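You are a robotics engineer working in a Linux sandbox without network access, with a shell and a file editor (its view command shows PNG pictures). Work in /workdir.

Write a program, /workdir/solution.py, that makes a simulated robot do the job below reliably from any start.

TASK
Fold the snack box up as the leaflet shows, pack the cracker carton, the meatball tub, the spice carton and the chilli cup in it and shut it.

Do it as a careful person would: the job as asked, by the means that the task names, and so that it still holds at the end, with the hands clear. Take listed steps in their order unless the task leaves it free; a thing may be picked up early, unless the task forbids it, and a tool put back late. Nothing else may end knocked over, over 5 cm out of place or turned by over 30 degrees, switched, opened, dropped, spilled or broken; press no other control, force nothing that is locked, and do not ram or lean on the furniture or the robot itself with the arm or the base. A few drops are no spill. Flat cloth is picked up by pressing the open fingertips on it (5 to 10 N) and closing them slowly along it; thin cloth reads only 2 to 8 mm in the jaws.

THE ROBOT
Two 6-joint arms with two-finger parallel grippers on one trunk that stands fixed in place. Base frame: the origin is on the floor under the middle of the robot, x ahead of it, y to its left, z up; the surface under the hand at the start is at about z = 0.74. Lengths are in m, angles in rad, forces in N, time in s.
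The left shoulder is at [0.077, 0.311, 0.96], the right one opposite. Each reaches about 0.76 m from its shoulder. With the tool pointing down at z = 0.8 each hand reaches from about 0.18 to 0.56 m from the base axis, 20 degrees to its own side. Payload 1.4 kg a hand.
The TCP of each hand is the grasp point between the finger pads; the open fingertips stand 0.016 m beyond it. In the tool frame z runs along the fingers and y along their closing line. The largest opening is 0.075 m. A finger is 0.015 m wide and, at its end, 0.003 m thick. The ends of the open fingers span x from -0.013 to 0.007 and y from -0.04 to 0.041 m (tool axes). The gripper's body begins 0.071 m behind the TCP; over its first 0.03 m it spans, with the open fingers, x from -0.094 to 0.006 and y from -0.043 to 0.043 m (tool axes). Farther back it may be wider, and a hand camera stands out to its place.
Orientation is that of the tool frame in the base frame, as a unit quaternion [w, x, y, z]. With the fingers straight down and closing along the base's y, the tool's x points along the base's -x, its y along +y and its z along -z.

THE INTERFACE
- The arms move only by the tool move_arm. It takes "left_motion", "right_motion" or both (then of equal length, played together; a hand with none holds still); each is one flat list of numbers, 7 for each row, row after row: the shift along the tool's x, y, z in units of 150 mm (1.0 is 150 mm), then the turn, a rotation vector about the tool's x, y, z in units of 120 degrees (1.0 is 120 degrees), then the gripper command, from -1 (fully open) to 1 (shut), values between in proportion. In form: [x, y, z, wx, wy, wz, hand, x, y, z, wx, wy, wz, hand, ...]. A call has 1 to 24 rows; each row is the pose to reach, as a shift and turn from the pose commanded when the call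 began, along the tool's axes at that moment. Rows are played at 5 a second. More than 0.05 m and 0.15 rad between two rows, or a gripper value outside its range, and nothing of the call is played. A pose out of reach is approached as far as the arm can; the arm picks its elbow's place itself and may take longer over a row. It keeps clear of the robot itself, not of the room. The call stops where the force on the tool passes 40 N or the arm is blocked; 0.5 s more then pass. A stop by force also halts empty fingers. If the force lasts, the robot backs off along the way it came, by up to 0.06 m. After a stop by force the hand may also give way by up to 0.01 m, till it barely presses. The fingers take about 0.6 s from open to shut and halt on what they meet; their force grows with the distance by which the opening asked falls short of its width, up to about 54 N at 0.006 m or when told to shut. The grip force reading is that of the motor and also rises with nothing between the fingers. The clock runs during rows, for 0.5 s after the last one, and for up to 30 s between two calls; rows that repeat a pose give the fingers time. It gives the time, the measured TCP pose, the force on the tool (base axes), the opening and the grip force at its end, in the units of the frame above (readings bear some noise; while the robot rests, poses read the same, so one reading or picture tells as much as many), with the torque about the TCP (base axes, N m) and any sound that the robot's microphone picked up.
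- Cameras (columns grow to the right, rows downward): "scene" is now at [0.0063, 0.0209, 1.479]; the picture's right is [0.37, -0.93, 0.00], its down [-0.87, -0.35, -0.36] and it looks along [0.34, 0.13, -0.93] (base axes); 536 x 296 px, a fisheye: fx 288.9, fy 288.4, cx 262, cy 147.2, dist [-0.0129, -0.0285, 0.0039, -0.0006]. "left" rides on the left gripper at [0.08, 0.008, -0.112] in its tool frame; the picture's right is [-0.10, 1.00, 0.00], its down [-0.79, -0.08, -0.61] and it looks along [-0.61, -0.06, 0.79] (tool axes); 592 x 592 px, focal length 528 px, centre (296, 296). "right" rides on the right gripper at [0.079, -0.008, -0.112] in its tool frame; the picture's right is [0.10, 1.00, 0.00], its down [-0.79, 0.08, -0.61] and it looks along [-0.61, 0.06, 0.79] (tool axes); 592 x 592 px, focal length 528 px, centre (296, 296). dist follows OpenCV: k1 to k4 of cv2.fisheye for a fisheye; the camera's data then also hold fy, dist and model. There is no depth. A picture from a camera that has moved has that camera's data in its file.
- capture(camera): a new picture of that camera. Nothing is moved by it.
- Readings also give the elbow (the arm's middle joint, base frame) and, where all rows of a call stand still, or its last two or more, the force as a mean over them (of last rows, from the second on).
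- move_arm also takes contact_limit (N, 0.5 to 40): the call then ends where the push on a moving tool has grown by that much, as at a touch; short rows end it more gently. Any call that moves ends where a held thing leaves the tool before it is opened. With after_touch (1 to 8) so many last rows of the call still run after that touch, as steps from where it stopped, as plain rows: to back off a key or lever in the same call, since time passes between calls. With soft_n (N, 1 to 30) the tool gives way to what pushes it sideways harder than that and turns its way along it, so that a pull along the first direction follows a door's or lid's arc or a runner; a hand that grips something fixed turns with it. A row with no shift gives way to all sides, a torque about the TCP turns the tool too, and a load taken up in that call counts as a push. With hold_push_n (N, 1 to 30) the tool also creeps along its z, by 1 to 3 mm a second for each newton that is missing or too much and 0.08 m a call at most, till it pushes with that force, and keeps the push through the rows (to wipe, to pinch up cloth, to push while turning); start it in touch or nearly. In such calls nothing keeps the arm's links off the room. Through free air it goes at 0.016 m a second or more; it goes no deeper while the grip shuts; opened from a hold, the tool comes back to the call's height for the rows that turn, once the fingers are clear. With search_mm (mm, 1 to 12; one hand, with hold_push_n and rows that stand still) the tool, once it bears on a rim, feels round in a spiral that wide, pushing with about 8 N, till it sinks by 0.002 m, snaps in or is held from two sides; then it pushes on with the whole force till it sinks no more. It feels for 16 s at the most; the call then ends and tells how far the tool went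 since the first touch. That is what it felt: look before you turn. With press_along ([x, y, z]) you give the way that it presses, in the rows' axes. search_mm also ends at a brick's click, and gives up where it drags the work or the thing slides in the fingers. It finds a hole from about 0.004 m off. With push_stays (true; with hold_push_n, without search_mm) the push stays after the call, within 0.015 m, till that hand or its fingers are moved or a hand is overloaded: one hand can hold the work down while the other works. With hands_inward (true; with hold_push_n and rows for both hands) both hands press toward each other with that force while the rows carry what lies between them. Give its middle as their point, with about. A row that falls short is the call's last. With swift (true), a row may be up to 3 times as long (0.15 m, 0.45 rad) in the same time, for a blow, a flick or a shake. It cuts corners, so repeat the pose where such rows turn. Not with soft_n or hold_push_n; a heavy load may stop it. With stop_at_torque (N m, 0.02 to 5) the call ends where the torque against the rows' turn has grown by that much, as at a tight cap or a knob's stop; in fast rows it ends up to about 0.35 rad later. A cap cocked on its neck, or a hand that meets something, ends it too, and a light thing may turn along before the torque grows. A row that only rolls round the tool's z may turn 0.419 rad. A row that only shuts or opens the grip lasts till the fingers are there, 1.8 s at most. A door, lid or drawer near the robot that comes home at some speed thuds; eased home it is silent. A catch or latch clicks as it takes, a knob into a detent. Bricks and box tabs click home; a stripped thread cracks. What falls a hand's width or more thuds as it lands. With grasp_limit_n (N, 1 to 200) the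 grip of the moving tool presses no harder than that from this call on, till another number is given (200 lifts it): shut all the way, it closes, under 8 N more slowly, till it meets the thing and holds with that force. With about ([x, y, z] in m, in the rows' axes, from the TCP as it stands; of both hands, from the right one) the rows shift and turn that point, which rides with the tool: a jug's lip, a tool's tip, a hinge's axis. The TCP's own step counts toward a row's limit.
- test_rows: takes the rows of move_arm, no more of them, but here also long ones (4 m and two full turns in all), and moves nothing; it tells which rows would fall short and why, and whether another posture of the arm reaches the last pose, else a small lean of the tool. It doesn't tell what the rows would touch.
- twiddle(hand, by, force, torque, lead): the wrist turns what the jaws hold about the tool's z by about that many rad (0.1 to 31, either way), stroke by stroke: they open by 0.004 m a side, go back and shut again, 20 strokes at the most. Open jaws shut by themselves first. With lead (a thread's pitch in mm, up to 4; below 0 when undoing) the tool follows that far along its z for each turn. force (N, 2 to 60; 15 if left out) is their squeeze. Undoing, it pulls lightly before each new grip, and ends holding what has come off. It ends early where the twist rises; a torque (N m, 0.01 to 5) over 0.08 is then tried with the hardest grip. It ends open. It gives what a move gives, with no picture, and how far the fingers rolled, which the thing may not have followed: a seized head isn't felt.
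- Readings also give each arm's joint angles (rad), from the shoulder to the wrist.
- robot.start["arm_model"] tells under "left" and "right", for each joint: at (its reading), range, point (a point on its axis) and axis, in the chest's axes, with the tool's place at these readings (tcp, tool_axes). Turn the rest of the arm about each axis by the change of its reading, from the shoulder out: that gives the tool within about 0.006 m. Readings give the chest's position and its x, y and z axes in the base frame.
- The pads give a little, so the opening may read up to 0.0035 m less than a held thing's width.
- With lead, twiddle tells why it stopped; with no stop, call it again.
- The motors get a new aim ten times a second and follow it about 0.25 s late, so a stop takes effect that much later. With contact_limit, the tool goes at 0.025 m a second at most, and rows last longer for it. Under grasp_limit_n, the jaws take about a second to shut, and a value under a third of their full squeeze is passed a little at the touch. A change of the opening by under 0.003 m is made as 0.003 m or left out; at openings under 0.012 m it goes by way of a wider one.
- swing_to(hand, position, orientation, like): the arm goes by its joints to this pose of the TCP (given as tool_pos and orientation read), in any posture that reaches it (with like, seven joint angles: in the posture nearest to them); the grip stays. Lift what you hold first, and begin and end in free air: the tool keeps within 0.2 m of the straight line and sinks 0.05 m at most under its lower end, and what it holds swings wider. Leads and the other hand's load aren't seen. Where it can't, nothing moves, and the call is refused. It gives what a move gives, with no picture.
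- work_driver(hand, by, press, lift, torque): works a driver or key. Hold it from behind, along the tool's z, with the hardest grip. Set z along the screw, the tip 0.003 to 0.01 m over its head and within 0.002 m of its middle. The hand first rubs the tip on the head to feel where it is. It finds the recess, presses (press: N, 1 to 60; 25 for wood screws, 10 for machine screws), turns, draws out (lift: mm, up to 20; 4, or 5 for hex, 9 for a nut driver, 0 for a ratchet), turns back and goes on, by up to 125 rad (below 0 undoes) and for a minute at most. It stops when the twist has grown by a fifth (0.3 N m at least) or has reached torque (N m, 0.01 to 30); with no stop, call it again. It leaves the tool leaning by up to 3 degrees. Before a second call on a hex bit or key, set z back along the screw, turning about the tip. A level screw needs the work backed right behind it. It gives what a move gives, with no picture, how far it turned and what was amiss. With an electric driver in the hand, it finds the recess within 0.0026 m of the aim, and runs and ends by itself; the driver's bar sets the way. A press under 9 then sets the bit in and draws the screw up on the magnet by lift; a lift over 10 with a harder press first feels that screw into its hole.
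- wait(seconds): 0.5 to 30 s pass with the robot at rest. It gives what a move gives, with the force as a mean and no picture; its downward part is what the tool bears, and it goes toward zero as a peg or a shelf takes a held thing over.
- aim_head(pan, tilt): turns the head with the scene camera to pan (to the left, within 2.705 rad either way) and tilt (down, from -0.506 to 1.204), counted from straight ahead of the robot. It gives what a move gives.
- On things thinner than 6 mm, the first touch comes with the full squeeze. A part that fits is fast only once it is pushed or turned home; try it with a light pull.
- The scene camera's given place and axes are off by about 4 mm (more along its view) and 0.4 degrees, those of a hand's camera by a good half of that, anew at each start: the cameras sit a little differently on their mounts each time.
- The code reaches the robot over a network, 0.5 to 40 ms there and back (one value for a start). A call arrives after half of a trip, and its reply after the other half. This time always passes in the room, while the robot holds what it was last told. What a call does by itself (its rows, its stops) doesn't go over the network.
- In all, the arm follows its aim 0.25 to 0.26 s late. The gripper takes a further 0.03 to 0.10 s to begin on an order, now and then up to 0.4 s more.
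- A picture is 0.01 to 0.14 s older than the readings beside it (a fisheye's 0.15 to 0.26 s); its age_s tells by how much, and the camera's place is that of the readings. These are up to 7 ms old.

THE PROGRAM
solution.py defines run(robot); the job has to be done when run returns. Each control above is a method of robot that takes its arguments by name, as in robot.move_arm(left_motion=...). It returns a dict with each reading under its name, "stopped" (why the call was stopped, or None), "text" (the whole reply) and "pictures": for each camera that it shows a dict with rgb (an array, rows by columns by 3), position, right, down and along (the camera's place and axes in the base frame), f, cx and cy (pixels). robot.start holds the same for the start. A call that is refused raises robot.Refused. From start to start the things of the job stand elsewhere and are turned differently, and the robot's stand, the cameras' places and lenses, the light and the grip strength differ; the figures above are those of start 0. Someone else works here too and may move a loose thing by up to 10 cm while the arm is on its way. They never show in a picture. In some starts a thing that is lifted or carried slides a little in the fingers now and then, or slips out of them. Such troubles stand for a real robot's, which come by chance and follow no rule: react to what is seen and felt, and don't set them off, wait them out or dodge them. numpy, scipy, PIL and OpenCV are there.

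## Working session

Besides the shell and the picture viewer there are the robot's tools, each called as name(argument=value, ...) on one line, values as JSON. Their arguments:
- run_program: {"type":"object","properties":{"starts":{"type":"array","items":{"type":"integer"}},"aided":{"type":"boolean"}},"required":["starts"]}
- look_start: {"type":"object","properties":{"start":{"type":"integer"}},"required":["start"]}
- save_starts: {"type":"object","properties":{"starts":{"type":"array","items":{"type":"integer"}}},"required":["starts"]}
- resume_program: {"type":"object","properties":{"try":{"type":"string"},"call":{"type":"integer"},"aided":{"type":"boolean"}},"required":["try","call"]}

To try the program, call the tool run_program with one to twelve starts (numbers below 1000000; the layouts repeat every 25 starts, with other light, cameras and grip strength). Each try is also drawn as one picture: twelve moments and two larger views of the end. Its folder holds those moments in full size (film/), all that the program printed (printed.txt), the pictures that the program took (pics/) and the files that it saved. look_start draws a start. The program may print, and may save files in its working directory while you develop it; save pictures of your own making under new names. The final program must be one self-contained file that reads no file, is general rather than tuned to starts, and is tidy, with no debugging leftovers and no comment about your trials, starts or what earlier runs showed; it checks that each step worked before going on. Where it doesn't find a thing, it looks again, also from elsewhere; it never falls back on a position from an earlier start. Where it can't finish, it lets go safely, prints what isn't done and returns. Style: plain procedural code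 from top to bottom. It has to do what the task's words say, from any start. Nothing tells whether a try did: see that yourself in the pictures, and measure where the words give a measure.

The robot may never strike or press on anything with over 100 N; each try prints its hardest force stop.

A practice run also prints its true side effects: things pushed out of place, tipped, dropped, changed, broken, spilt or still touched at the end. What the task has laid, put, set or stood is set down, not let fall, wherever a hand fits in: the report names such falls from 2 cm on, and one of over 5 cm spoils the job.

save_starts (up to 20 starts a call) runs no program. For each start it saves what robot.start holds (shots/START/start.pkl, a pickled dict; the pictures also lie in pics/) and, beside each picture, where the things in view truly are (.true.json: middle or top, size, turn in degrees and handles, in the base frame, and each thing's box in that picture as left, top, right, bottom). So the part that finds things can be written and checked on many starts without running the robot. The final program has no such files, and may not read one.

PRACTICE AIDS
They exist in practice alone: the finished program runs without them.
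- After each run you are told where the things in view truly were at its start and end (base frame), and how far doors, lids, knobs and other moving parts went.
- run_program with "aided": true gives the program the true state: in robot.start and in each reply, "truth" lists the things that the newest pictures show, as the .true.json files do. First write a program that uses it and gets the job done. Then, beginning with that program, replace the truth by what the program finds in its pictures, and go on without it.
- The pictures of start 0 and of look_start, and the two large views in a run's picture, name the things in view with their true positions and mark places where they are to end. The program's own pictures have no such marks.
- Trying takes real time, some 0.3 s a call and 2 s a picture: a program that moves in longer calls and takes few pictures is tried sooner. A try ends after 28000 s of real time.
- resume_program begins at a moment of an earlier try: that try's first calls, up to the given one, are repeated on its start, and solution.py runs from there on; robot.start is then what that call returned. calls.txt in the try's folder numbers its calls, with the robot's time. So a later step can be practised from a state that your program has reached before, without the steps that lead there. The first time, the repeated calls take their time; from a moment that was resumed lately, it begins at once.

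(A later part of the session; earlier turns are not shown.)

```bash
cd /workdir; cat exp2/dev.py; cat tmp/stub.py; cat src/b_box.py
```

```text
"""dev harness: loads src/*.py into one namespace, logs calls with the truth, saves state after every look"""
import sys,glob,pickle,copy,traceback,time,os
for _f in sorted(glob.glob('/workdir/src/*.py')): exec(compile(open(_f).read(),_f,'exec'),globals())
np.set_printoptions(precision=1,suppress=True,linewidth=200)
D={}
NM={'Sf':'far side','Sn':'near side','Eff':'far front ear','Efn':'near front ear','FW':'front wall','WT':'wall top','IW':'inner wall','Ebf':'far back ear','Ebn':'near back ear','BW':'back wall','L':'lid','Wf':'far wing','Wn':'near wing','LF':'flap'}
AB={v:k for k,v in NM.items()}
SH={'right side':'Sn','left side':'Sf','right front ear':'Efn','left front ear':'Eff','right back ear':'Ebn','left back ear':'Ebf','front wall':'FW','wall top':'WT','inner wall':'IW','back wall':'BW','lid':'L','lid flap':'LF','right lid wing':'Wn','left lid wing':'Wf'}
def true_angles(T=None): T=T or D['truth']; return {NM[v]:T['snack box '+k]['now'] for k,v in SH.items() if 'snack box '+k in T}
def true_box(T=None): b=(T or D['truth'])['snack box']; return vec(b['centre'][0]*1000,b['centre'][1]*1000,wrap(b['yaw']-180))
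def where():
    return '>'.join(f'{f.name}:{f.lineno}' for f in traceback.extract_stack() if '/src/' in f.filename and f.name not in('move','play','run','attempt','fold','fold_up','call','get_ready'))
def state(T=None):
    T=T or D['truth']
    if 'snack box' not in T: return ''
    A=true_angles(T); return ' '.join(f'{k}={A[v]:.0f}' for k,v in NM.items() if abs(A.get(v,0))>0.6)+' box %.0f %.0f y%.0f'%tuple(true_box(T))+' z%.0f t%s'%(T['snack box']['centre'][2]*1000-741,T['snack box']['tilt'])
_call=call
def call(name,**a):
    r=_call(name,**a); D['n']+=1
    for t in r.get('truth',[]): D['truth'][t['name']]=t
    e={k:v for k,v in r.items() if k not in('pictures','arm_model','truth','text')}; e.update(n=D['n'],name=name,truth=dict(D['truth']),where=where(),sent0=dict(S.get('sent',{})),args=a)
    if name=='move_arm':
        try: e['hands']={h:(to_box(read_tip(h)),to_box(read_tip(h,1)),to_box(read_tip(h,-1)),read_width(h),r[h+'_grasp_force']) for h in HANDS}; e['moved']=[h for h in HANDS if h+'_motion' in a]
        except KeyError: pass
    if name=='capture': D['last']=r['pictures'][a['camera']]
    D['log'].append(e)
    if name in('move_arm','swing_to','wait'):
        for l in r['text'].split('\n'):
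            if l and not l.startswith(('left_','right_','chest','head','time_s','left joints','right joints','truth','stops so far')): print('\n  >>',D['n'],e['where'],l[:110])
    return r
_play=play
def play(ways,*a,**k):
    _play(ways,*a,**k)
    if D['log']: D['log'][-1]['push']={h:(read_push(h,S['aim'][h]['finger'])@rot(Z,S['box'][2]),to_box(S['aim'][h]['tip']),S['aim'][h]['finger']) for h in HANDS}
def plain(): return copy.deepcopy({k:v for k,v in S.items() if k not in('robot','reply')})
def mark(tag=''):
    D['marks'][D['n']]=(plain(),{k:v for k,v in S['reply'].items() if k not in('pictures','text','truth')},dict(D['truth']),D['fold'])
def pack_view(v): return dict(camera=v['camera'],picture=dict(v['lens'],rgb=cv2.imencode('.png',v['lens']['rgb'])[1]),clear=np.packbits(v['clear']))
_fit=fit_box
def fit_box(views,doubtful):
    s=plain(); ok=_fit(views,doubtful)
    if not os.environ.get('DRY'): pickle.dump((s,[pack_view(v) for v in views],doubtful,dict(D['truth'])),open('fit%03d.pkl'%D['n'],'wb'))
    if not ok: print('  fit not borne out',len(views),support(views),[(AB[n],support(views,rims_of(family(n)))) for n in doubtful])
    return ok
_look=look
def look(doubtful=(),before=None):
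    t=time.time()
    try: _look(doubtful,before)
    except Trouble as e:
        if not D['truth'] or not D['cheat']: raise
        print('  LOOK FAILED',e)
    if D['truth']:
        A=true_angles(); err={AB[n]:round(S['angles'][n]-A[n]) for n in A if abs(S['angles'][n]-A[n])>3}
        off=S['box']-true_box()-(S.get('gauge',0))
        print(D['n'],'t=%.0f'%S['reply']['time_s'],state(),'| off',off,err or '','%.0fs'%(time.time()-t))
        if D['cheat'] and S['calibrated']:
            S['angles'].update({n:A[n] for n in A if abs(S['angles'][n]-A[n])>6})
            if (abs(off)>[8,8,3]).any(): print('  CHEAT pose'); S['box']=true_box()+S.get('gauge',0)
    else: print(D['n'],'t=%.0f'%S['reply']['time_s'],' '.join(f"{k}={S['angles'][v]:.0f}" for k,v in NM.items() if abs(S['angles'][v])>2),'box',S['box'])
    mark()
_cal=calibrate
def calibrate(h,c):
    t=time.time(); v=_cal(h,c); e=S['errors'][h]
    if D['truth']: S['gauge']=S['box']-true_box()
    print(D['n'],'cal',h,len(v),support(v),'joints',np.degrees(e[:6]),'base',e[12:15],'lag',np.degrees(S['lag'][h]).round(2),'nudge %.2f'%np.std([x['nudge'][:3] for x in v]),'%.0fs'%(time.time()-t))
_survey=survey
def survey():
    _survey(); L=S['things']['leaflet']; print(D['n'],'survey edge',S['edge'],'board low %.0f'%S['board'][:,1].min(),'leaflet',L[0,:2],L[-41,:2],'box',S['box'],state()); mark()
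_attempt=attempt
def attempt(panels,step,*a):
    key=(step.__name__,str(a)); D['tries'][key]=D['tries'].get(key,0)+1
    if step.__name__ not in('shift_box',) and D['tries'][key]>D['most']: raise Trouble('dev: too many tries of %s'%(key,))
    print('#',D['n'],step.__name__,*[np.round(x) if isinstance(x,np.ndarray) else x for x in a],end=' '); return _attempt(panels,step,*a)
_fold=fold
def fold(panel,*a):
    D['fold']+=1
    if D['stop'] and D['stop']==a[2].__name__: raise Trouble('dev stop')
    if S['angles']['inner wall']<90 or 'front' not in panel: _fold(panel,*a)
def good_truth(name): t=D['truth'].get(name); return vec(1000*t['centre'][0],1000*t['centre'][1],t['yaw']),round(t['foot_top_z'][0]*1000-740),t['tilt']
_sight=sight
def sight(view,name,near,reach,*a):
    p=_sight(view,name,near,reach,*a); s=match_good(view,name,p,3,floor_at(p),[p[2]])[1] if p is not None else match_good(view,name,near,reach,floor_at(near),range(0,360,10))[1]
    o=''
    if name in D['truth']:
        t,z,tilt=good_truth(name); o='z%d t%s '%(z,tilt)
        if p is not None: e=p-t-S.get('gauge',0); e[2]=wrap(e[2])*(not is_round(name)); o+='err %s'%e
    print(D['n'],'sight',name[:3],'%.2f'%s,o,'' if p is None or floor_at(p)!=CARD else 'in box %s'%to_box(vec(*p[:2],0))[:2]); return p
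_pack=pack
def pack(name):
    _pack(name); mark(); print(D['n'],'t=%.0f'%S['reply']['time_s'],'packed',name)
def go(robot,at=None,cheat=True,stop=None,body=None,most=2):
    if not os.environ.get('DRY'): sys.stdout=open('log.txt','w',buffering=1)
    D.update(n=0,log=[],truth={},marks={},fold=0,first=0,cheat=cheat,stop=stop,tries={},most=most); t=time.time(); g=globals()
    for x in robot.start.get('truth',[]): D['truth'][x['name']]=x
    if at:
        D['marks']={k:v for k,v in pickle.load(open(glob.glob(f'/workdir/runs/{at[0]}*')[0]+'/marks.pkl','rb')).items() if k<=at[1]}
        s,r,D['truth'],D['first']=copy.deepcopy(D['marks'][at[1]]); D['n']=at[1]
        g['begin']=lambda robot:(S.update(goods={}),S.update(s),S.update(robot=robot,reply=robot.start if 'left_tool_pos' in robot.start else r))
        if D['first']: g['get_ready']=lambda:None
    try:
        if body: begin(robot); body()
        else: run(robot)
    except Exception as e: print('FAIL',e,'' if isinstance(e,Trouble) else traceback.format_exc()[-900:])
    finally:
        print('END',D['n'],'t=%.0f'%S['reply']['time_s'],'real %.0fs'%(time.time()-t),state())
        pickle.dump(D['marks'],open('marks.pkl','wb')); pickle.dump(D['log'],open('log.pkl','wb'))
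_bip=box_in_place
def box_in_place():
    log=[]; g=globals(); sup=g['support']
    def spy(*a): r=sup(*a); log.append(r); return r
    g['support']=spy
    try: ok=_bip()
    finally: g['support']=sup
    off=(S['box']-true_box()-S.get('gauge',0)) if D['truth'] else 0
    D['log'][-1]['bip']=(ok,log,off)
    if not ok: print('  bip',log,off,end=' ')
    return ok
_lcg=lid_covers_goods
def lid_covers_goods():
    view=snap('scene'); v=sample(np.float32(card_mask(view)), project(view, from_box(np.moveaxis(np.mgrid[-75:76:5, -65:66:5, 53:54], 0, -1)[:, :, 0]))).mean()
    print(D['n'],'cover %.3f'%v); return _lcg()
import sys; sys.path.insert(0,'/workdir/exp2')
import dev
def run(robot): dev.go(robot,most=9,cheat=False)


# ------------------------------------------------------------------ the box

BASE_X, BASE_Y = 91.5, 81.5
EAR_Y, WALL_Y, TOP_Y = 78.2, 130.6, 137.5
WING_X, FLAP_Y = 87.0, 284.0
TABLE, CARD = 740, 3


def mirrored(half):
    return half + [(-x, y) for x, y in half[::-1]]


def panel_table():
    """name: parent, a point of its crease, the way it extends when flat, its outline in the flat blank."""
    table = {
        "base": (None, (0, 0), (0, 1), mirrored([(BASE_X, BASE_Y), (BASE_X, -BASE_Y)])),
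        "front wall": ("base", (0, BASE_Y), (0, 1), mirrored([(92.9, WALL_Y), (92.9, BASE_Y)])),
        "wall top": ("front wall", (0, WALL_Y), (0, 1), mirrored([(88.5, TOP_Y), (88.9, WALL_Y)])),
        "inner wall": ("wall top", (0, TOP_Y), (0, 1), mirrored(
            [(34, 183.5), (35, 186.5), (67.5, 186.5), (68.5, 183.5), (85.7, 183.5), (88.5, TOP_Y)])),
        "back wall": ("base", (0, -BASE_Y), (0, -1), mirrored([(BASE_X, -BASE_Y), (BASE_X, -WALL_Y)])),
        "lid": ("back wall", (0, -WALL_Y), (0, -1), mirrored([(WING_X, -WALL_Y), (WING_X, -FLAP_Y)])),
        "flap": ("lid", (0, -FLAP_Y), (0, -1), mirrored([(82.1, -FLAP_Y), (70.4, -324.7)])),
    }
    for end, s in ENDS.items():
        for name, parent, crease, out, outline in (
                (" side", "base", (BASE_X, 0), (1, 0),
                 [(BASE_X, EAR_Y), (140.4, EAR_Y), (140.4, -EAR_Y), (BASE_X, -EAR_Y)]),
                (" front ear", end + " side", (0, EAR_Y), (0, 1),
                 [(94.7, EAR_Y), (94.7, 137.3), (128.4, 137.3), (138.5, 117.1), (138.4, EAR_Y)]),
                (" back ear", end + " side", (0, -EAR_Y), (0, -1),
                 [(138.4, -EAR_Y), (138.5, -115), (128.4, -135.1), (94.6, -135.1), (94.6, -EAR_Y)]),
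                (" wing", "lid", (WING_X, 0), (1, 0),
                 [(WING_X, -137.1), (99.3, -141), (110.3, -152), (119.3, -165.6), (127.8, -182.5), (127.8, -261.5),
                  (WING_X, -277.5)])):
            table[end + name] = (parent, (s * crease[0], crease[1]), (s * out[0], out[1]),
                                 [(s * x, y) for x, y in outline[::s]])
    return table


ENDS = {"far": 1, "near": -1}
PANELS = panel_table()
CREASES = list(PANELS)[1:]
ROLLED = {"front wall": 90, "wall top": 81, "inner wall": 98}
SHUT = {"back wall": 88, "lid": 94, "flap": 85}


def family(name):
    """The panel and all that hang on it."""
    return [name] + [member for child in CREASES if PANELS[child][0] == name for member in family(child)]


def curled(curl):
    """How the two creases of the front wall's roll share this angle when nothing presses on them."""
    top = np.interp(curl, (0, 80), (0, 54))
    return {"wall top": top, "inner wall": curl - top}


def is_rolled():
    return bool(S["angles"]["inner wall"] > 90)


def is_shut():
    return S["angles"]["back wall"] > 80 and S["angles"]["back wall"] + S["angles"]["lid"] > 170


def is_locked(name):
    return is_rolled() and (name in ROLLED or "front ear" in name)


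def panel_frames(angles):
    """For each panel, the turn and shift that take the flat blank's points to their place in the box frame."""
    frames = {"base": (np.eye(3), np.zeros(3))}
    for name in CREASES:
        parent, crease, out, _ = PANELS[name]
        turn, shift = frames[parent]
        fold, pivot = rot(np.cross([*out, 0], Z), angles[name]), vec(*crease, CARD / 2)
        frames[name] = turn @ fold, shift + turn @ (pivot - fold @ pivot)
    return frames


def on_panel(name, point, changes=None):
    """Box-frame place of a point of the flat blank, as the box stands or with some angles changed."""
    turn, shift = panel_frames({**S["angles"], **(changes or {})})[name]
    return turn @ np.array(point, float) + shift


def from_box(points):
    x, y, yaw = S["box"]
    return vec(x, y, TABLE) + np.array(points, float) @ rot(Z, yaw).T


def to_box(points):
    x, y, yaw = S["box"]
    return (points - vec(x, y, TABLE)) @ rot(Z, yaw)


def at(tip, axes, width=0, finger=0, force=(0, 0, 0), squeeze=0):
    """An aim given in the box frame."""
    turn = rot(Z, S["box"][2])
    return aim(from_box(tip), turn @ axes, width, finger, turn @ vec(*force), squeeze)


def moved(goal, by, **changes):
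    """The aim shifted in the box frame."""
    return dict(goal, tip=goal["tip"] + rot(Z, S["box"][2]) @ vec(*by), **changes)


def tilted(x, y):
    """Tool axes leant toward +x and +y by these angles, the jaws closing along y."""
    along = -unit(vec(np.tan(np.radians(x)), np.tan(np.radians(y)), 1))
    return facing(along, np.cross(along, unit(np.cross(Y, along))))


def facing(along, closing):
    """Tool axes from the direction of the fingers and that of the +y finger."""
    return np.c_[np.cross(closing, along), closing, along]


def pinching(grip, changes=None, width=2, force=(0, 0, 0)):
    """The aim that has the jaws round a panel; at the card's own width they pinch it.

    grip: the panel and, on the flat blank, the fingertips' place, their bearing and whether the +y finger is on top.
    """
    name, point, pointing, upper = grip
    turn, shift = panel_frames({**S["angles"], **(changes or {})})[name]
    tip, axes = turn @ vec(*point, CARD / 2) + shift, turn @ facing(heading(pointing), upper * Z)
    return at(tip, axes, width, 0, force, 4 * (width == 2))
```

```bash
cd /workdir; ls -d runs/12[0-9]_* runs/130_* | wc -l; grep -h -E "^# [0-9]+ (turn_wing|flatten_wing) near" runs/12[5-9]_*/log.txt runs/130_*/log.txt | head -5; for d in runs/12[5-9]_* runs/130_*; do [ -f $d/log.txt ] && echo -n "$d: " && grep -A1 -E "^# [0-9]+ (turn_wing|flatten_wing) near" $d/log.txt | python3 -c "
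import sys,re
t=sys.stdin.read()
for m in re.finditer(r'# (\d+) (\w+)_wing near.*?Wn=(-?\d+).*?box (\d+) (-?\d+) y(-?\d+)[^\n]*',t,re.S):
    e=re.search(r\"'Wn': (-?\d+)\",m[0])
    print(m[1],m[2][:4],m[3]+('(%s)'%e[1] if e else ''),'@%s,%s,%s'%(m[4],m[5],m[6]),end=' | ')
print()"; done 2>/dev/null | grep turn | head -70
```

```text
79
# 661 turn_wing near 689 t=1516 Sf=89 Sn=89 Eff=90 Efn=90 FW=89 WT=87 IW=92 Ebf=91 Ebn=90 BW=33 L=32 Wf=92 Wn=54 LF=-1 box 411 -198 y-3 z0 t0 | off [ 0.2 -1.2 -0.4] {'WT': -6, 'IW': 6} 37s
# 689 flatten_wing near 713 t=1577 Sf=89 Sn=89 Eff=90 Efn=90 FW=89 WT=87 IW=92 Ebf=91 Ebn=90 BW=33 L=32 Wf=92 Wn=89 box 419 -191 y-3 z0 t0 | off [0.5 0.6 0.1] {'WT': -6, 'IW': 6, 'Wf': -3} 33s
# 646 turn_wing near 676 t=1494 Sf=89 Sn=89 Eff=90 Efn=90 FW=90 WT=82 IW=97 Ebf=92 Ebn=91 BW=32 L=38 Wf=92 Wn=54 LF=-1 box 417 -183 y-4 z0 t0 | off [ 0.6 -0.6 -0.1]  36s
# 676 flatten_wing near 700 t=1553 Sf=89 Sn=89 Eff=90 Efn=90 FW=90 WT=82 IW=97 Ebf=91 Ebn=91 BW=31 L=38 Wf=91 Wn=88 box 430 -174 y-3 z0 t0 | off [ 1.  -0.4  0. ]  29s
# 652 turn_wing near 681 t=1506 Sf=89 Sn=89 Eff=90 Efn=90 FW=89 WT=84 IW=95 Ebf=93 Ebn=91 BW=28 L=39 Wf=91 Wn=54 LF=-1 box 415 -185 y-3 z0 t0 | off [ 1.3 -0.1  0.3] {'IW': 3, 'Wn': -8} 34s
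runs/127_start1000: 661 turn 54 @411,-198,-3 | 689 flat 89 @419,-191,-3 | 
runs/127_start1003: 646 turn 54 @417,-183,-4 | 676 flat 88 @430,-174,-3 | 
runs/127_start1009: 652 turn 54(-8) @415,-185,-3 | 681 flat 54 @423,-176,-2 | 706 flat 90 @437,-169,0 | 
runs/127_start1011: 648 turn 54(-7) @420,-196,-3 | 676 flat 54 @433,-192,-1 | 702 flat 54 @447,-185,0 | 747 flat 91 @435,-191,-1 | 
runs/127_start1015: 672 turn 54 @428,-192,-3 | 700 flat 90 @440,-184,-1 | 
runs/127_start1018: 641 turn 54 @423,-192,-3 | 671 flat 86 @434,-179,-2 | 697 flat 93 @435,-177,-1 | 
runs/127_start1020: 651 turn 54 @427,-193,-4 | 681 flat 90 @437,-188,-3 | 
runs/127_start1023: 630 turn 54 @422,-195,-4 | 659 flat 92 @432,-191,-3 | 
runs/127_start51: 640 turn 54(-5) @428,-190,-3 | 670 flat 54 @442,-184,-2 | 694 flat 91 @455,-177,0 | 
runs/127_start52: 641 turn 54 @428,-194,-2 | 678 flat 92 @437,-189,-1 | 
runs/127_start53: 647 turn 54 @423,-196,-3 | 676 flat 77 @435,-190,-2 | 700 flat 89 @440,-189,0 | 
runs/127_start60: 661 turn 54 @433,-190,-3 | 690 flat 91 @445,-187,-1 | 
runs/129_start1001: 676 turn 54 @423,-191,-3 | 704 flat 92 @435,-186,-2 | 
runs/129_start1002: 671 turn 54 @420,-187,-4 | 700 flat 93 @431,-180,-2 | 
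runs/129_start1004: 653 turn 54 @420,-192,-3 | 683 flat 91 @430,-189,-2 | 
runs/129_start1005: 644 turn 54 @423,-191,-3 | 674 flat 91 @438,-187,-1 | 
runs/129_start1006: 641 turn 54 @427,-190,-3 | 671 flat 91 @439,-184,-2 | 
runs/129_start1007: 641 turn 55 @423,-185,-3 | 670 flat 91 @433,-175,-2 | 
runs/129_start1009: 649 turn 54 @412,-189,-3 | 678 flat 90 @422,-184,-2 | 
runs/129_start1011: 664 turn 54 @416,-194,-3 | 692 flat 91 @429,-191,-1 | 
runs/129_start1012: 644 turn 54 @423,-187,-3 | 673 flat 89 @435,-175,-2 | 
runs/129_start1015: 646 turn 54 @424,-191,-3 | 676 flat 89 @429,-179,-2 | 
runs/129_start1018: 642 turn 54 @423,-194,-3 | 672 flat 90 @437,-187,-2 | 
runs/129_start1019: 670 turn 54 @420,-182,-4 | 699 flat 92 @429,-175,-2 | 
runs/130_start1000: 628 turn 54 @413,-195,-4 | 657 flat 90 @422,-188,-3 | 
runs/130_start1003: 648 turn 54 @421,-189,-3 | 678 flat 92 @434,-183,-2 | 
runs/130_start1010: 676 turn 54(-5) @419,-191,-3 | 704 flat 77 @432,-187,-1 | 729 flat 92 @440,-189,1 | 
runs/130_start1013: 667 turn 54 @428,-193,-2 | 695 flat 88 @444,-186,-1 | 
runs/130_start1014: 642 turn 54 @423,-188,-3 | 672 flat 90 @436,-184,-2 | 
runs/130_start1016: 643 turn 54 @431,-185,-3 | 673 flat 90 @440,-176,-2 | 
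runs/130_start1017: 636 turn 54 @430,-192,-4 | 666 flat 90 @443,-186,-2 | 
runs/130_start1020: 651 turn 54 @431,-193,-4 | 681 flat 92 @445,-192,-2 | 
runs/130_start1021: 642 turn 54 @431,-195,-3 | 672 flat 92 @442,-193,-1 | 
runs/130_start1022: 650 turn 54 @427,-189,-3 | 678 flat 88 @437,-181,-2 | 
runs/130_start1023: 622 turn 54 @426,-196,-4 | 651 flat 92 @437,-194,-2 | 
runs/130_start1024: 683 turn 54 @425,-185,-3 | 712 flat 92 @438,-182,-1 | 
```

```bash
cd /workdir; for d in runs/12[5-9]_* runs/130_*; do [ -f $d/log.txt ] && echo -n "$d: " && grep -A1 -E "^# [0-9]+ (lift_side|raise_side) near" $d/log.txt | python3 -c "
import sys,re
t=sys.stdin.read()
for m in re.finditer(r'# (\d+) (\w+)_side near.*?Sn=(-?\d+).*?box (\d+) (-?\d+) y(-?\d+)[^\n]*',t,re.S):
    e=re.search(r\"'Sn': (-?\d+)\",m[0])
    print(m[1],m[2][:4],m[3]+('(%s)'%e[1] if e else ''),'@%s,%s,%s'%(m[4],m[5],m[6]),end=' | ')
print()"; done 2>/dev/null | grep lift | head -70; cat src/e_look.py
```

```text
runs/127_start1000: 138 lift 21 @383,-269,-1 | 174 rais 78 @393,-270,2 | 
runs/127_start1003: 107 lift 18 @393,-230,1 | 143 rais 80 @399,-231,2 | 
runs/127_start1009: 107 lift 20 @385,-231,1 | 142 rais 81 @389,-232,3 | 
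runs/127_start1011: 109 lift 22 @400,-240,0 | 145 rais 80 @406,-239,2 | 
runs/127_start1015: 108 lift 19 @395,-306,0 | 145 rais 80 @402,-306,2 | 
runs/127_start1018: 110 lift 16 @477,-248,0 | 146 rais 79 @489,-248,4 | 
runs/127_start1020: 114 lift 20 @422,-276,0 | 150 rais 80 @429,-279,2 | 
runs/127_start1023: 88 lift 22 @415,-288,-1 | 124 rais 79 @420,-288,1 | 
runs/127_start51: 112 lift 21 @411,-241,0 | 148 rais 80 @416,-242,2 | 
runs/127_start52: 110 lift 19 @425,-238,1 | 145 rais 79 @432,-240,3 | 
runs/127_start53: 110 lift 17 @396,-240,1 | 147 rais 80 @402,-241,3 | 
runs/127_start60: 129 lift 17 @469,-240,0 | 164 rais 80 @477,-244,2 | 
runs/129_start1001: 110 lift 1 @404,-243,0 | 142 lift 20 @407,-244,2 | 177 rais 80 @413,-245,3 | 
runs/129_start1002: 110 lift 22 @421,-232,1 | 144 rais 79 @429,-233,2 | 
runs/129_start1004: 111 lift 22 @386,-235,0 | 147 rais 79 @395,-235,2 | 
runs/129_start1005: 110 lift 18 @485,-232,1 | 146 rais 80 @492,-232,3 | 
runs/129_start1006: 111 lift 20 @391,-237,0 | 146 rais 80 @399,-238,2 | 
runs/129_start1007: 109 lift 20 @419,-231,0 | 145 rais 80 @425,-233,2 | 
runs/129_start1009: 109 lift 19 @385,-234,2 | 145 rais 80 @394,-236,4 | 
runs/129_start1011: 109 lift 22 @396,-240,0 | 143 rais 79 @401,-240,1 | 
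runs/129_start1012: 112 lift 20 @396,-238,0 | 148 rais 79 @405,-241,2 | 
runs/129_start1015: 108 lift 19 @396,-304,0 | 144 rais 80 @404,-306,2 | 
runs/129_start1018: 110 lift 16 @477,-247,0 | 146 rais 79 @487,-247,2 | 
runs/129_start1019: 127 lift 18 @393,-256,0 | 163 rais 80 @399,-255,2 | 
runs/130_start1000: 108 lift 20 @382,-269,0 | 143 rais 80 @388,-270,1 | 
runs/130_start1003: 108 lift 16 @394,-231,1 | 144 rais 81 @399,-231,3 | 
runs/130_start1010: 112 lift 17 @475,-232,2 | 175 rais 78 @486,-233,5 | 
runs/130_start1013: 106 lift 20 @415,-243,1 | 142 rais 80 @422,-244,3 | 
runs/130_start1014: 110 lift 22 @424,-227,0 | 145 rais 79 @431,-228,3 | 
runs/130_start1016: 112 lift 21 @403,-232,0 | 147 rais 80 @409,-233,2 | 
runs/130_start1017: 111 lift 22 @413,-232,0 | 143 rais 78 @423,-232,2 | 
runs/130_start1020: 114 lift 20 @421,-279,0 | 150 rais 80 @428,-282,2 | 
runs/130_start1021: 109 lift 18 @464,-243,0 | 144 rais 80 @472,-243,2 | 
runs/130_start1022: 114 lift 22 @420,-238,-1 | 149 rais 79 @428,-240,1 | 
runs/130_start1023: 86 lift 20 @414,-288,-1 | 122 rais 80 @419,-290,0 | 
runs/130_start1024: 108 lift 2 @414,-230,0 | 143 lift 21 @415,-231,1 | 177 rais 79 @420,-232,2 | 


# ------------------------------------------------------------------ looking

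# An arm's errors: 6 joint offsets, 6 joints' flex, its base's shift and turn, its camera's shift and turn.
USUAL_ERRORS = vec(*[0] * 7, 0.0005, 0.002, 0.009, 0.009, 0, *[0] * 12)
ERROR_SPREAD = vec(*[0.02] * 3, *[0.05] * 3, 1e-6, 0.002, 0.003, 0.012, 0.015, 0.01,
                   *[12] * 3, *[0.012] * 3, *[2.5] * 3, *[0.004] * 3)
PARKED = {"left": aim([250, 500, 980], lean(225, 15, -90), OPEN), "right": aim([200, -600, 980], lean(115, 15, -90), OPEN)}


def park():
    for hand in HANDS:
        if np.linalg.norm(S["aim"][hand]["tip"] - PARKED[hand]["tip"]) > 5:
            swing(hand, PARKED[hand])


def outlooks(hand, targets, count, far, steep=0.64):
    """Aims in free air from which the hand's camera sees one of the targets steeply from above."""
    chance, room, goals = np.random.default_rng(S["looks"]), room_around(hand, OPEN), []
    offset, turn = S["mount"][hand]
    S["looks"] += 1
    for _ in range(4000):
        axes = lean(*chance.uniform([0, 0, 0], [360, 50, 360]))
        sight = axes @ turn @ unit(vec(0, -0.2, 1))
        goal = aim(chance.choice(targets) - chance.uniform(*far) * sight + axes @ (FINGER_END * Z - offset), axes, OPEN)
        if sight[2] < -steep and spare(hand, goal) > 0.2 and room(joints_for(hand, goal)) > 35:
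            goals.append(goal)
            if len(goals) == count:
                break
    return goals


def telling_views(hand, goals, knobs, count, haste):
    """Those of the aims whose pictures together tell most about the knobs, in a short round."""
    news, q, known, chosen = [], joints_for(hand, S["aim"][hand]), np.eye(len(knobs)), []
    for goal in goals:
        view = {"camera": hand, "lens": S["lens"][hand], "q": joints_for(hand, goal), "nudge": np.zeros(6)}
        view["clear"] = clear_of_robot(view, (int(2 * view["lens"]["cy"]), int(2 * view["lens"]["cx"])))
        slopes = slopes_of(misfit_of(view, *card_edges(view)[:4]), knobs + own_knobs(view, LEEWAY))[1] / 3
        shared, own = slopes[:-6], slopes[-6:]
        told = shared @ shared.T - shared @ own.T @ np.linalg.solve(own @ own.T + np.eye(6), own @ shared.T)
        news.append((told, view["q"], goal))
    for _ in range(min(count, len(news))):
        gains = [np.linalg.slogdet(known + told)[1] - haste * np.linalg.norm(place - q) for told, place, _ in news]
        chosen.append(news.pop(np.argmax(gains)))
        known = known + chosen[-1][0]
    while chosen:
        _, q, goal = chosen.pop(np.argmin([np.linalg.norm(place - q) for _, place, _ in chosen]))
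        yield goal


def snap_from(hand, goal):
    """A view from this aim, or None where the arm doesn't get there."""
    if read_width(hand) < OPEN - 3:
        set_jaws(hand, OPEN)
    try:
        swing(hand, goal, rest=3)
    except Trouble:
        return None
    return snap(hand)


def support(views, among=None, afresh=True):
    """How many of these rim points the views show where they are expected, and how many they should show."""
    for view in views * afresh:
        match_card(view, 3)
    rims, found = (np.concatenate(part) for part in zip(*[view["support"] for view in views]))
    found = found if among is None else found[among[rims]]
    return int(found.sum()), len(found)


def register(view):
    """Find by how much the camera of this view is off, the box's place being known. Tells whether that worked."""
    seeming, (place, axes) = search_box(view, S["box"][2] + np.arange(-8, 9, 2), 60)[0], camera_pose(view)
    turn = rot(Z, S["box"][2] - seeming[2])
    moved = turn @ (place - [*seeming[:2], 0]) + [*S["box"][:2], 0]
    view["nudge"][:] = *((moved - place) @ axes), *unspin(axes.T @ turn @ axes)
    adjust([view], [], (20, 14, 8, 5, 3), leeway=(15, 0.05))
    found, expected = support([view])
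    return found > max(40, 0.7 * expected)


def calibrate(hand, count):
    """Learn where the hand truly is, and how its joints drag, from views of the flat blank."""
    errors, views, drags = S["errors"][hand], [], []
    knobs = [(errors, i, USUAL_ERRORS[i], ERROR_SPREAD[i]) for i in range(24)]
    for _ in range(3):
        for goal in telling_views(hand, outlooks(hand, card_points(), 70, (200, 330)), knobs, count - len(views), 0):
            view = snap_from(hand, goal)
            if view and register(view):
                views.append(view)
                drags.append((joints_at(hand, *S["sent"][hand]) - view["q"]) * S["sense"][hand])
                adjust(views, knobs, (4,))
        if len(views) >= 0.8 * count:
            adjust(views, knobs, (3, 2))
            S["lag"][hand] = np.clip(np.median(drags, axis=0), 0, 3 * USUAL_LAG)
            return views
    raise Trouble("the " + hand + " hand's camera does not show the blank well enough")


def agreement(views):
    """How well the views bear the box out; cut edges, which show best, count threefold."""
    found, expected = vec(*support(views)) + 2 * vec(*support(views, RIM_CUT, False))
    return (found - 0.45 * expected) / 3


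def place_knobs():
    return [(S["box"], i, S["box"][i], spread) for i, spread in enumerate((15, 15, 8))]


def doubt(name, doubtful):
    if is_locked(name):
        return 0.3
    return 40 if name in doubtful else 1 if abs(S["angles"][name]) < 3 else 4


def angle_knobs(doubtful):
    return [(S["angles"], name, S["angles"][name], doubt(name, doubtful)) for name in CREASES]


def steady(doubtful):
    """The panels that can be trusted to stand as they are thought to."""
    loose = [*doubtful, "back wall"] if S["angles"]["back wall"] > 5 else doubtful
    return [name for name in PANELS if not any(name in family(other) for other in loose) or is_locked(name)]


def place_box(view, folds, others=()):
    """Find the box in the scene picture; it is folded in one of these ways or, less likely, in one of the others."""
    was, covering, results = S["box"], [], []
    for S["angles"] in others:
        covering.append((search_box(view, was[2] + np.arange(-42, 43, 6), 200)[1], S["angles"]))
    for angles in [*folds, *[angles for _, angles in sorted(covering, key=lambda pair: -pair[0])[:4]]]:
        S["box"], S["angles"] = was, dict(angles)
        S["box"] = search_box(view, was[2] + np.arange(-45, 46, 3), 200)[0]
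        view["nudge"][:] = 0
        adjust([view], place_knobs(), (16, 8, 4), steady(["back wall"] * bool(others)))
        if others:
            adjust([view], [(S["angles"], name, S["angles"][name], 8) for name in SHUT], (20, 12, 6), family("back wall"))
        results.append((agreement([view]) + 5 * (len(results) < len(folds)), S["box"], S["angles"]))
    _, S["box"], S["angles"] = max(results, key=lambda result: result[0])


def remember(view):
    """Keep in mind which of the box's edges the scene picture shows."""
    match_card(view, 3)
    rims, found = view["support"]
    S["seen"] = view["nudge"], np.isin(np.arange(len(RIM)), rims[found])


def find_box(folds, others=()):
    park()
    view = snap("scene")
    place_box(view, folds, others)
    remember(view)
    return view


def choose(views, guesses, spread):
    """Take that of the guessed angles with which the box's edges agree best with the views."""
    usual, worth = dict(S["angles"]), []
    for guess in guesses:
        S["angles"].update(guess)
        worth.append(agreement(views) - 2 * (sum(guess[name] - usual[name] for name in guess) / spread)**2)
    S["angles"].update(guesses[np.argmax(worth)])


def scan(views, name, spread):
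    """Try the angles round the supposed one; with the back wall's, also the slopes of the lid."""
    now, reach = S["angles"][name], min(4 * spread, 24 if name in ("back wall", "lid") else 200)
    step, least = {"back wall": 8, "lid": 2}.get(name, 4), -90 if name == "flap" else -10
    angles = np.unique(np.clip(now + np.arange(-reach, reach + 1, step), least, 116))
    if name == "back wall":
        slopes = S["angles"]["lid"] + now + np.arange(-21, 22, 3)
        choose(views, [{name: angle, "lid": slope - angle} for angle in angles for slope in slopes], spread)
    else:
        choose(views, [{name: angle} for angle in angles], spread)


def fit_box(views, doubtful):
    """Fit the box's place and angles to the views. Tells whether they bear the result out."""
    adjust(views, place_knobs(), (20, 12, 6), steady(doubtful))
    for name in CREASES:
        found, expected = support(views, rims_of(family(name) if name in ("front wall", "lid") else [name]))
        if name in ROLLED:
            if name == "front wall" and not S["seated"] and (set(ROLLED) & set(doubtful) or found < 0.6 * (expected - 4)):
                loose = [(wall, 0) for wall in range(0, 64, 4)] + [(wall, curl) for wall in (45, 52) for curl in range(6, 124, 6)]
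                choose(views, [ROLLED] + [{"front wall": wall, **curled(curl)} for wall, curl in loose], 150)
        elif name in doubtful:
            scan(views, name, 40)
        elif found < 0.7 * (expected - 4) and not is_locked(name):
            scan(views, name, 6)
    adjust(views, place_knobs() + angle_knobs(doubtful), (8, 6, 4, 3))
    found, expected = support(views)
    edges = [support(views, rims_of(family(name)) & RIM_CUT, False) for name in set(doubtful) - set(steady(doubtful))]
    return found > max(8, 0.6 * expected) and (is_shut() or all(seen > max(8, 0.48 * wanted) for seen, wanted in edges))


def measure(views, doubtful, hands):
    """Add views from these hands, one after the other, till they show how the box stands. Tells whether they did."""
    targets = [from_box(on_panel(name, [*np.mean(PANELS[name][3], axis=0), 1])) for name in ["base", *doubtful]]
    for hand in hands:
        swaying = [{"lid": S["angles"]["lid"] + by} for by in (-15, 15) if "lid" not in steady(doubtful)]
        S["things"]["lid"] = np.vstack([card_points(changes) for changes in [{}, *swaying]])
        goals = outlooks(hand, targets, 24, (230, 380))
        more = [snap_from(hand, goal) for goal in telling_views(hand, goals, place_knobs() + angle_knobs(doubtful), 2, 0.7)]
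        views += [view for view in more if view]
        park()
        del S["things"]["lid"]
        if any(more) and fit_box(views, doubtful):
            return True
    return False


def lid_folds():
    """The box as it is thought to be, but with back wall and lid in all the ways in which they may stand."""
    return [{**S["angles"], "back wall": wall, "lid": lid} for wall in (0, 25, 48, 70, 87) for lid in (0, 20, 40, 57, 72, 94)
            if lid < 60 or wall > 60]


def look(doubtful=(), before=None):
    """Measure where the box stands and how it is folded; before holds the angles that it had before the last step."""
    folds = [S["angles"]] + [before] * bool(doubtful)
    if is_rolled() and "inner wall" in doubtful:
        folds.append({**S["angles"], "front wall": 50, **curled(100)})
    others = lid_folds() * ("lid" not in steady(doubtful))
    for hands in (("right", "left"), ("left", "right", "left"), ("right", "left", "right", "left")):
        view = find_box(folds, others)
        if not S["calibrated"] or measure([view], doubtful, hands):
            remember(view)
            return
    raise Trouble("the pictures do not show how the box stands")
```

```bash
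cd /workdir; sed -n '630,790p' runs/137_start122/calls.txt | cut -c1-150
```

```text
630 1351.3 s move_arm
631 1356.8 s move_arm
632 1359.4 s move_arm
633 1359.4 s capture
634 1364.1 s move_arm
635 1369.6 s move_arm
636 1371.6 s move_arm
637 1371.6 s capture
638 1375.7 s move_arm
639 1375.7 s capture
640 1381.0 s move_arm
641 1383.4 s move_arm
642 1386.6 s move_arm
643 1386.6 s capture
644 1387.8 s move_arm
645 1393.5 s move_arm
646 1394.6 s move_arm
647 1394.6 s capture
648 1396.9 s move_arm
649 1398.3 s move_arm
650 1399.2 s move_arm
651 1400.4 s move_arm
652 1401.7 s move_arm
653 1407.1 s move_arm
654 1407.8 s move_arm
655 1408.8 s move_arm
656 1409.7 s move_arm
657 1410.9 s move_arm
658 1412.0 s move_arm
659 1413.4 s move_arm
660 1418.2 s move_arm
661 1422.2 s move_arm
662 1422.3 s capture
663 1427.3 s move_arm
664 1430.2 s move_arm
665 1430.3 s capture
666 1435.9 s move_arm
667 1437.0 s move_arm
668 1437.1 s capture
669 1442.6 s move_arm
670 1443.5 s move_arm
671 1447.8 s move_arm
672 1450.8 s move_arm
673 1450.8 s capture
674 1452.0 s move_arm
675 1457.4 s move_arm
676 1458.5 s move_arm
677 1458.6 s capture
678 1460.9 s move_arm
679 1462.2 s move_arm
680 1463.3 s move_arm
681 1464.4 s move_arm
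682 1465.9 s move_arm
683 1471.3 s move_arm
684 1472.2 s move_arm
685 1473.2 s move_arm
686 1474.3 s move_arm
687 1475.5 s move_arm
688 1476.8 s move_arm
689 1481.8 s move_arm
690 1484.2 s move_arm
691 1484.2 s capture
692 1489.5 s move_arm
693 1492.4 s move_arm
694 1492.5 s capture
695 1498.0 s move_arm
696 1499.0 s move_arm
697 1499.0 s capture
698 1504.5 s move_arm
699 1505.2 s move_arm
700 1508.5 s move_arm
701 1514.0 s move_arm
702 1516.1 s move_arm
703 1516.2 s capture
704 1517.3 s move_arm
705 1518.8 s move_arm
706 1521.1 s move_arm
707 1522.3 s move_arm
708 1523.6 s move_arm
709 1529.0 s move_arm
710 1530.2 s move_arm
711 1530.2 s capture
712 1534.4 s move_arm
713 1539.9 s move_arm
714 1541.5 s move_arm
715 1541.5 s capture
716 1546.6 s move_arm
717 1546.7 s capture
718 1552.2 s move_arm
719 1553.1 s move_arm
720 1560.2 s move_arm
721 1560.9 s move_arm
722 1561.0 s capture
723 1562.1 s move_arm
724 1567.9 s move_arm
725 1569.1 s move_arm
726 1569.2 s capture
727 1571.3 s move_arm
728 1572.7 s move_arm
729 1573.6 s move_arm
730 1575.0 s move_arm
731 1580.4 s move_arm
732 1581.1 s move_arm
733 1583.3 s move_arm
734 1584.4 s move_arm
735 1585.4 s move_arm
736 1586.5 s move_arm
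737 1587.9 s move_arm
738 1592.7 s move_arm
739 1596.5 s move_arm
740 1596.5 s capture
741 1605.1 s move_arm
742 1607.4 s move_arm
743 1607.5 s capture
744 1611.5 s move_arm
745 1611.5 s capture
746 1617.0 s move_arm
747 1620.2 s move_arm
748 1625.9 s move_arm
749 1629.2 s move_arm
750 1629.3 s capture
751 1630.4 s move_arm
752 1631.8 s move_arm
753 1633.9 s move_arm
754 1635.1 s move_arm
755 1636.4 s move_arm
756 1641.9 s move_arm
757 1643.6 s move_arm
758 1643.7 s capture
759 1648.0 s move_arm
760 1653.5 s move_arm
761 1656.5 s move_arm
762 1656.5 s capture
763 1659.7 s move_arm
764 1659.7 s capture
765 1665.2 s move_arm
766 1666.5 s move_arm
767 1673.4 s move_arm
768 1674.2 s move_arm
769 1674.2 s capture
770 1675.4 s move_arm
771 1680.8 s move_arm
772 1681.9 s move_arm
773 1682.0 s capture
774 1684.3 s move_arm
775 1685.7 s move_arm
776 1686.6 s move_arm
777 1688.0 s move_arm
778 1693.4 s move_arm
779 1694.1 s move_arm
780 1696.3 s move_arm
781 1697.4 s move_arm
782 1698.6 s move_arm
783 1699.7 s move_arm
784 1701.1 s move_arm
785 1706.1 s move_arm
786 1710.1 s move_arm
787 1710.1 s capture
788 1717.2 s move_arm
789 1717.2 s capture
790 1722.1 s move_arm
```

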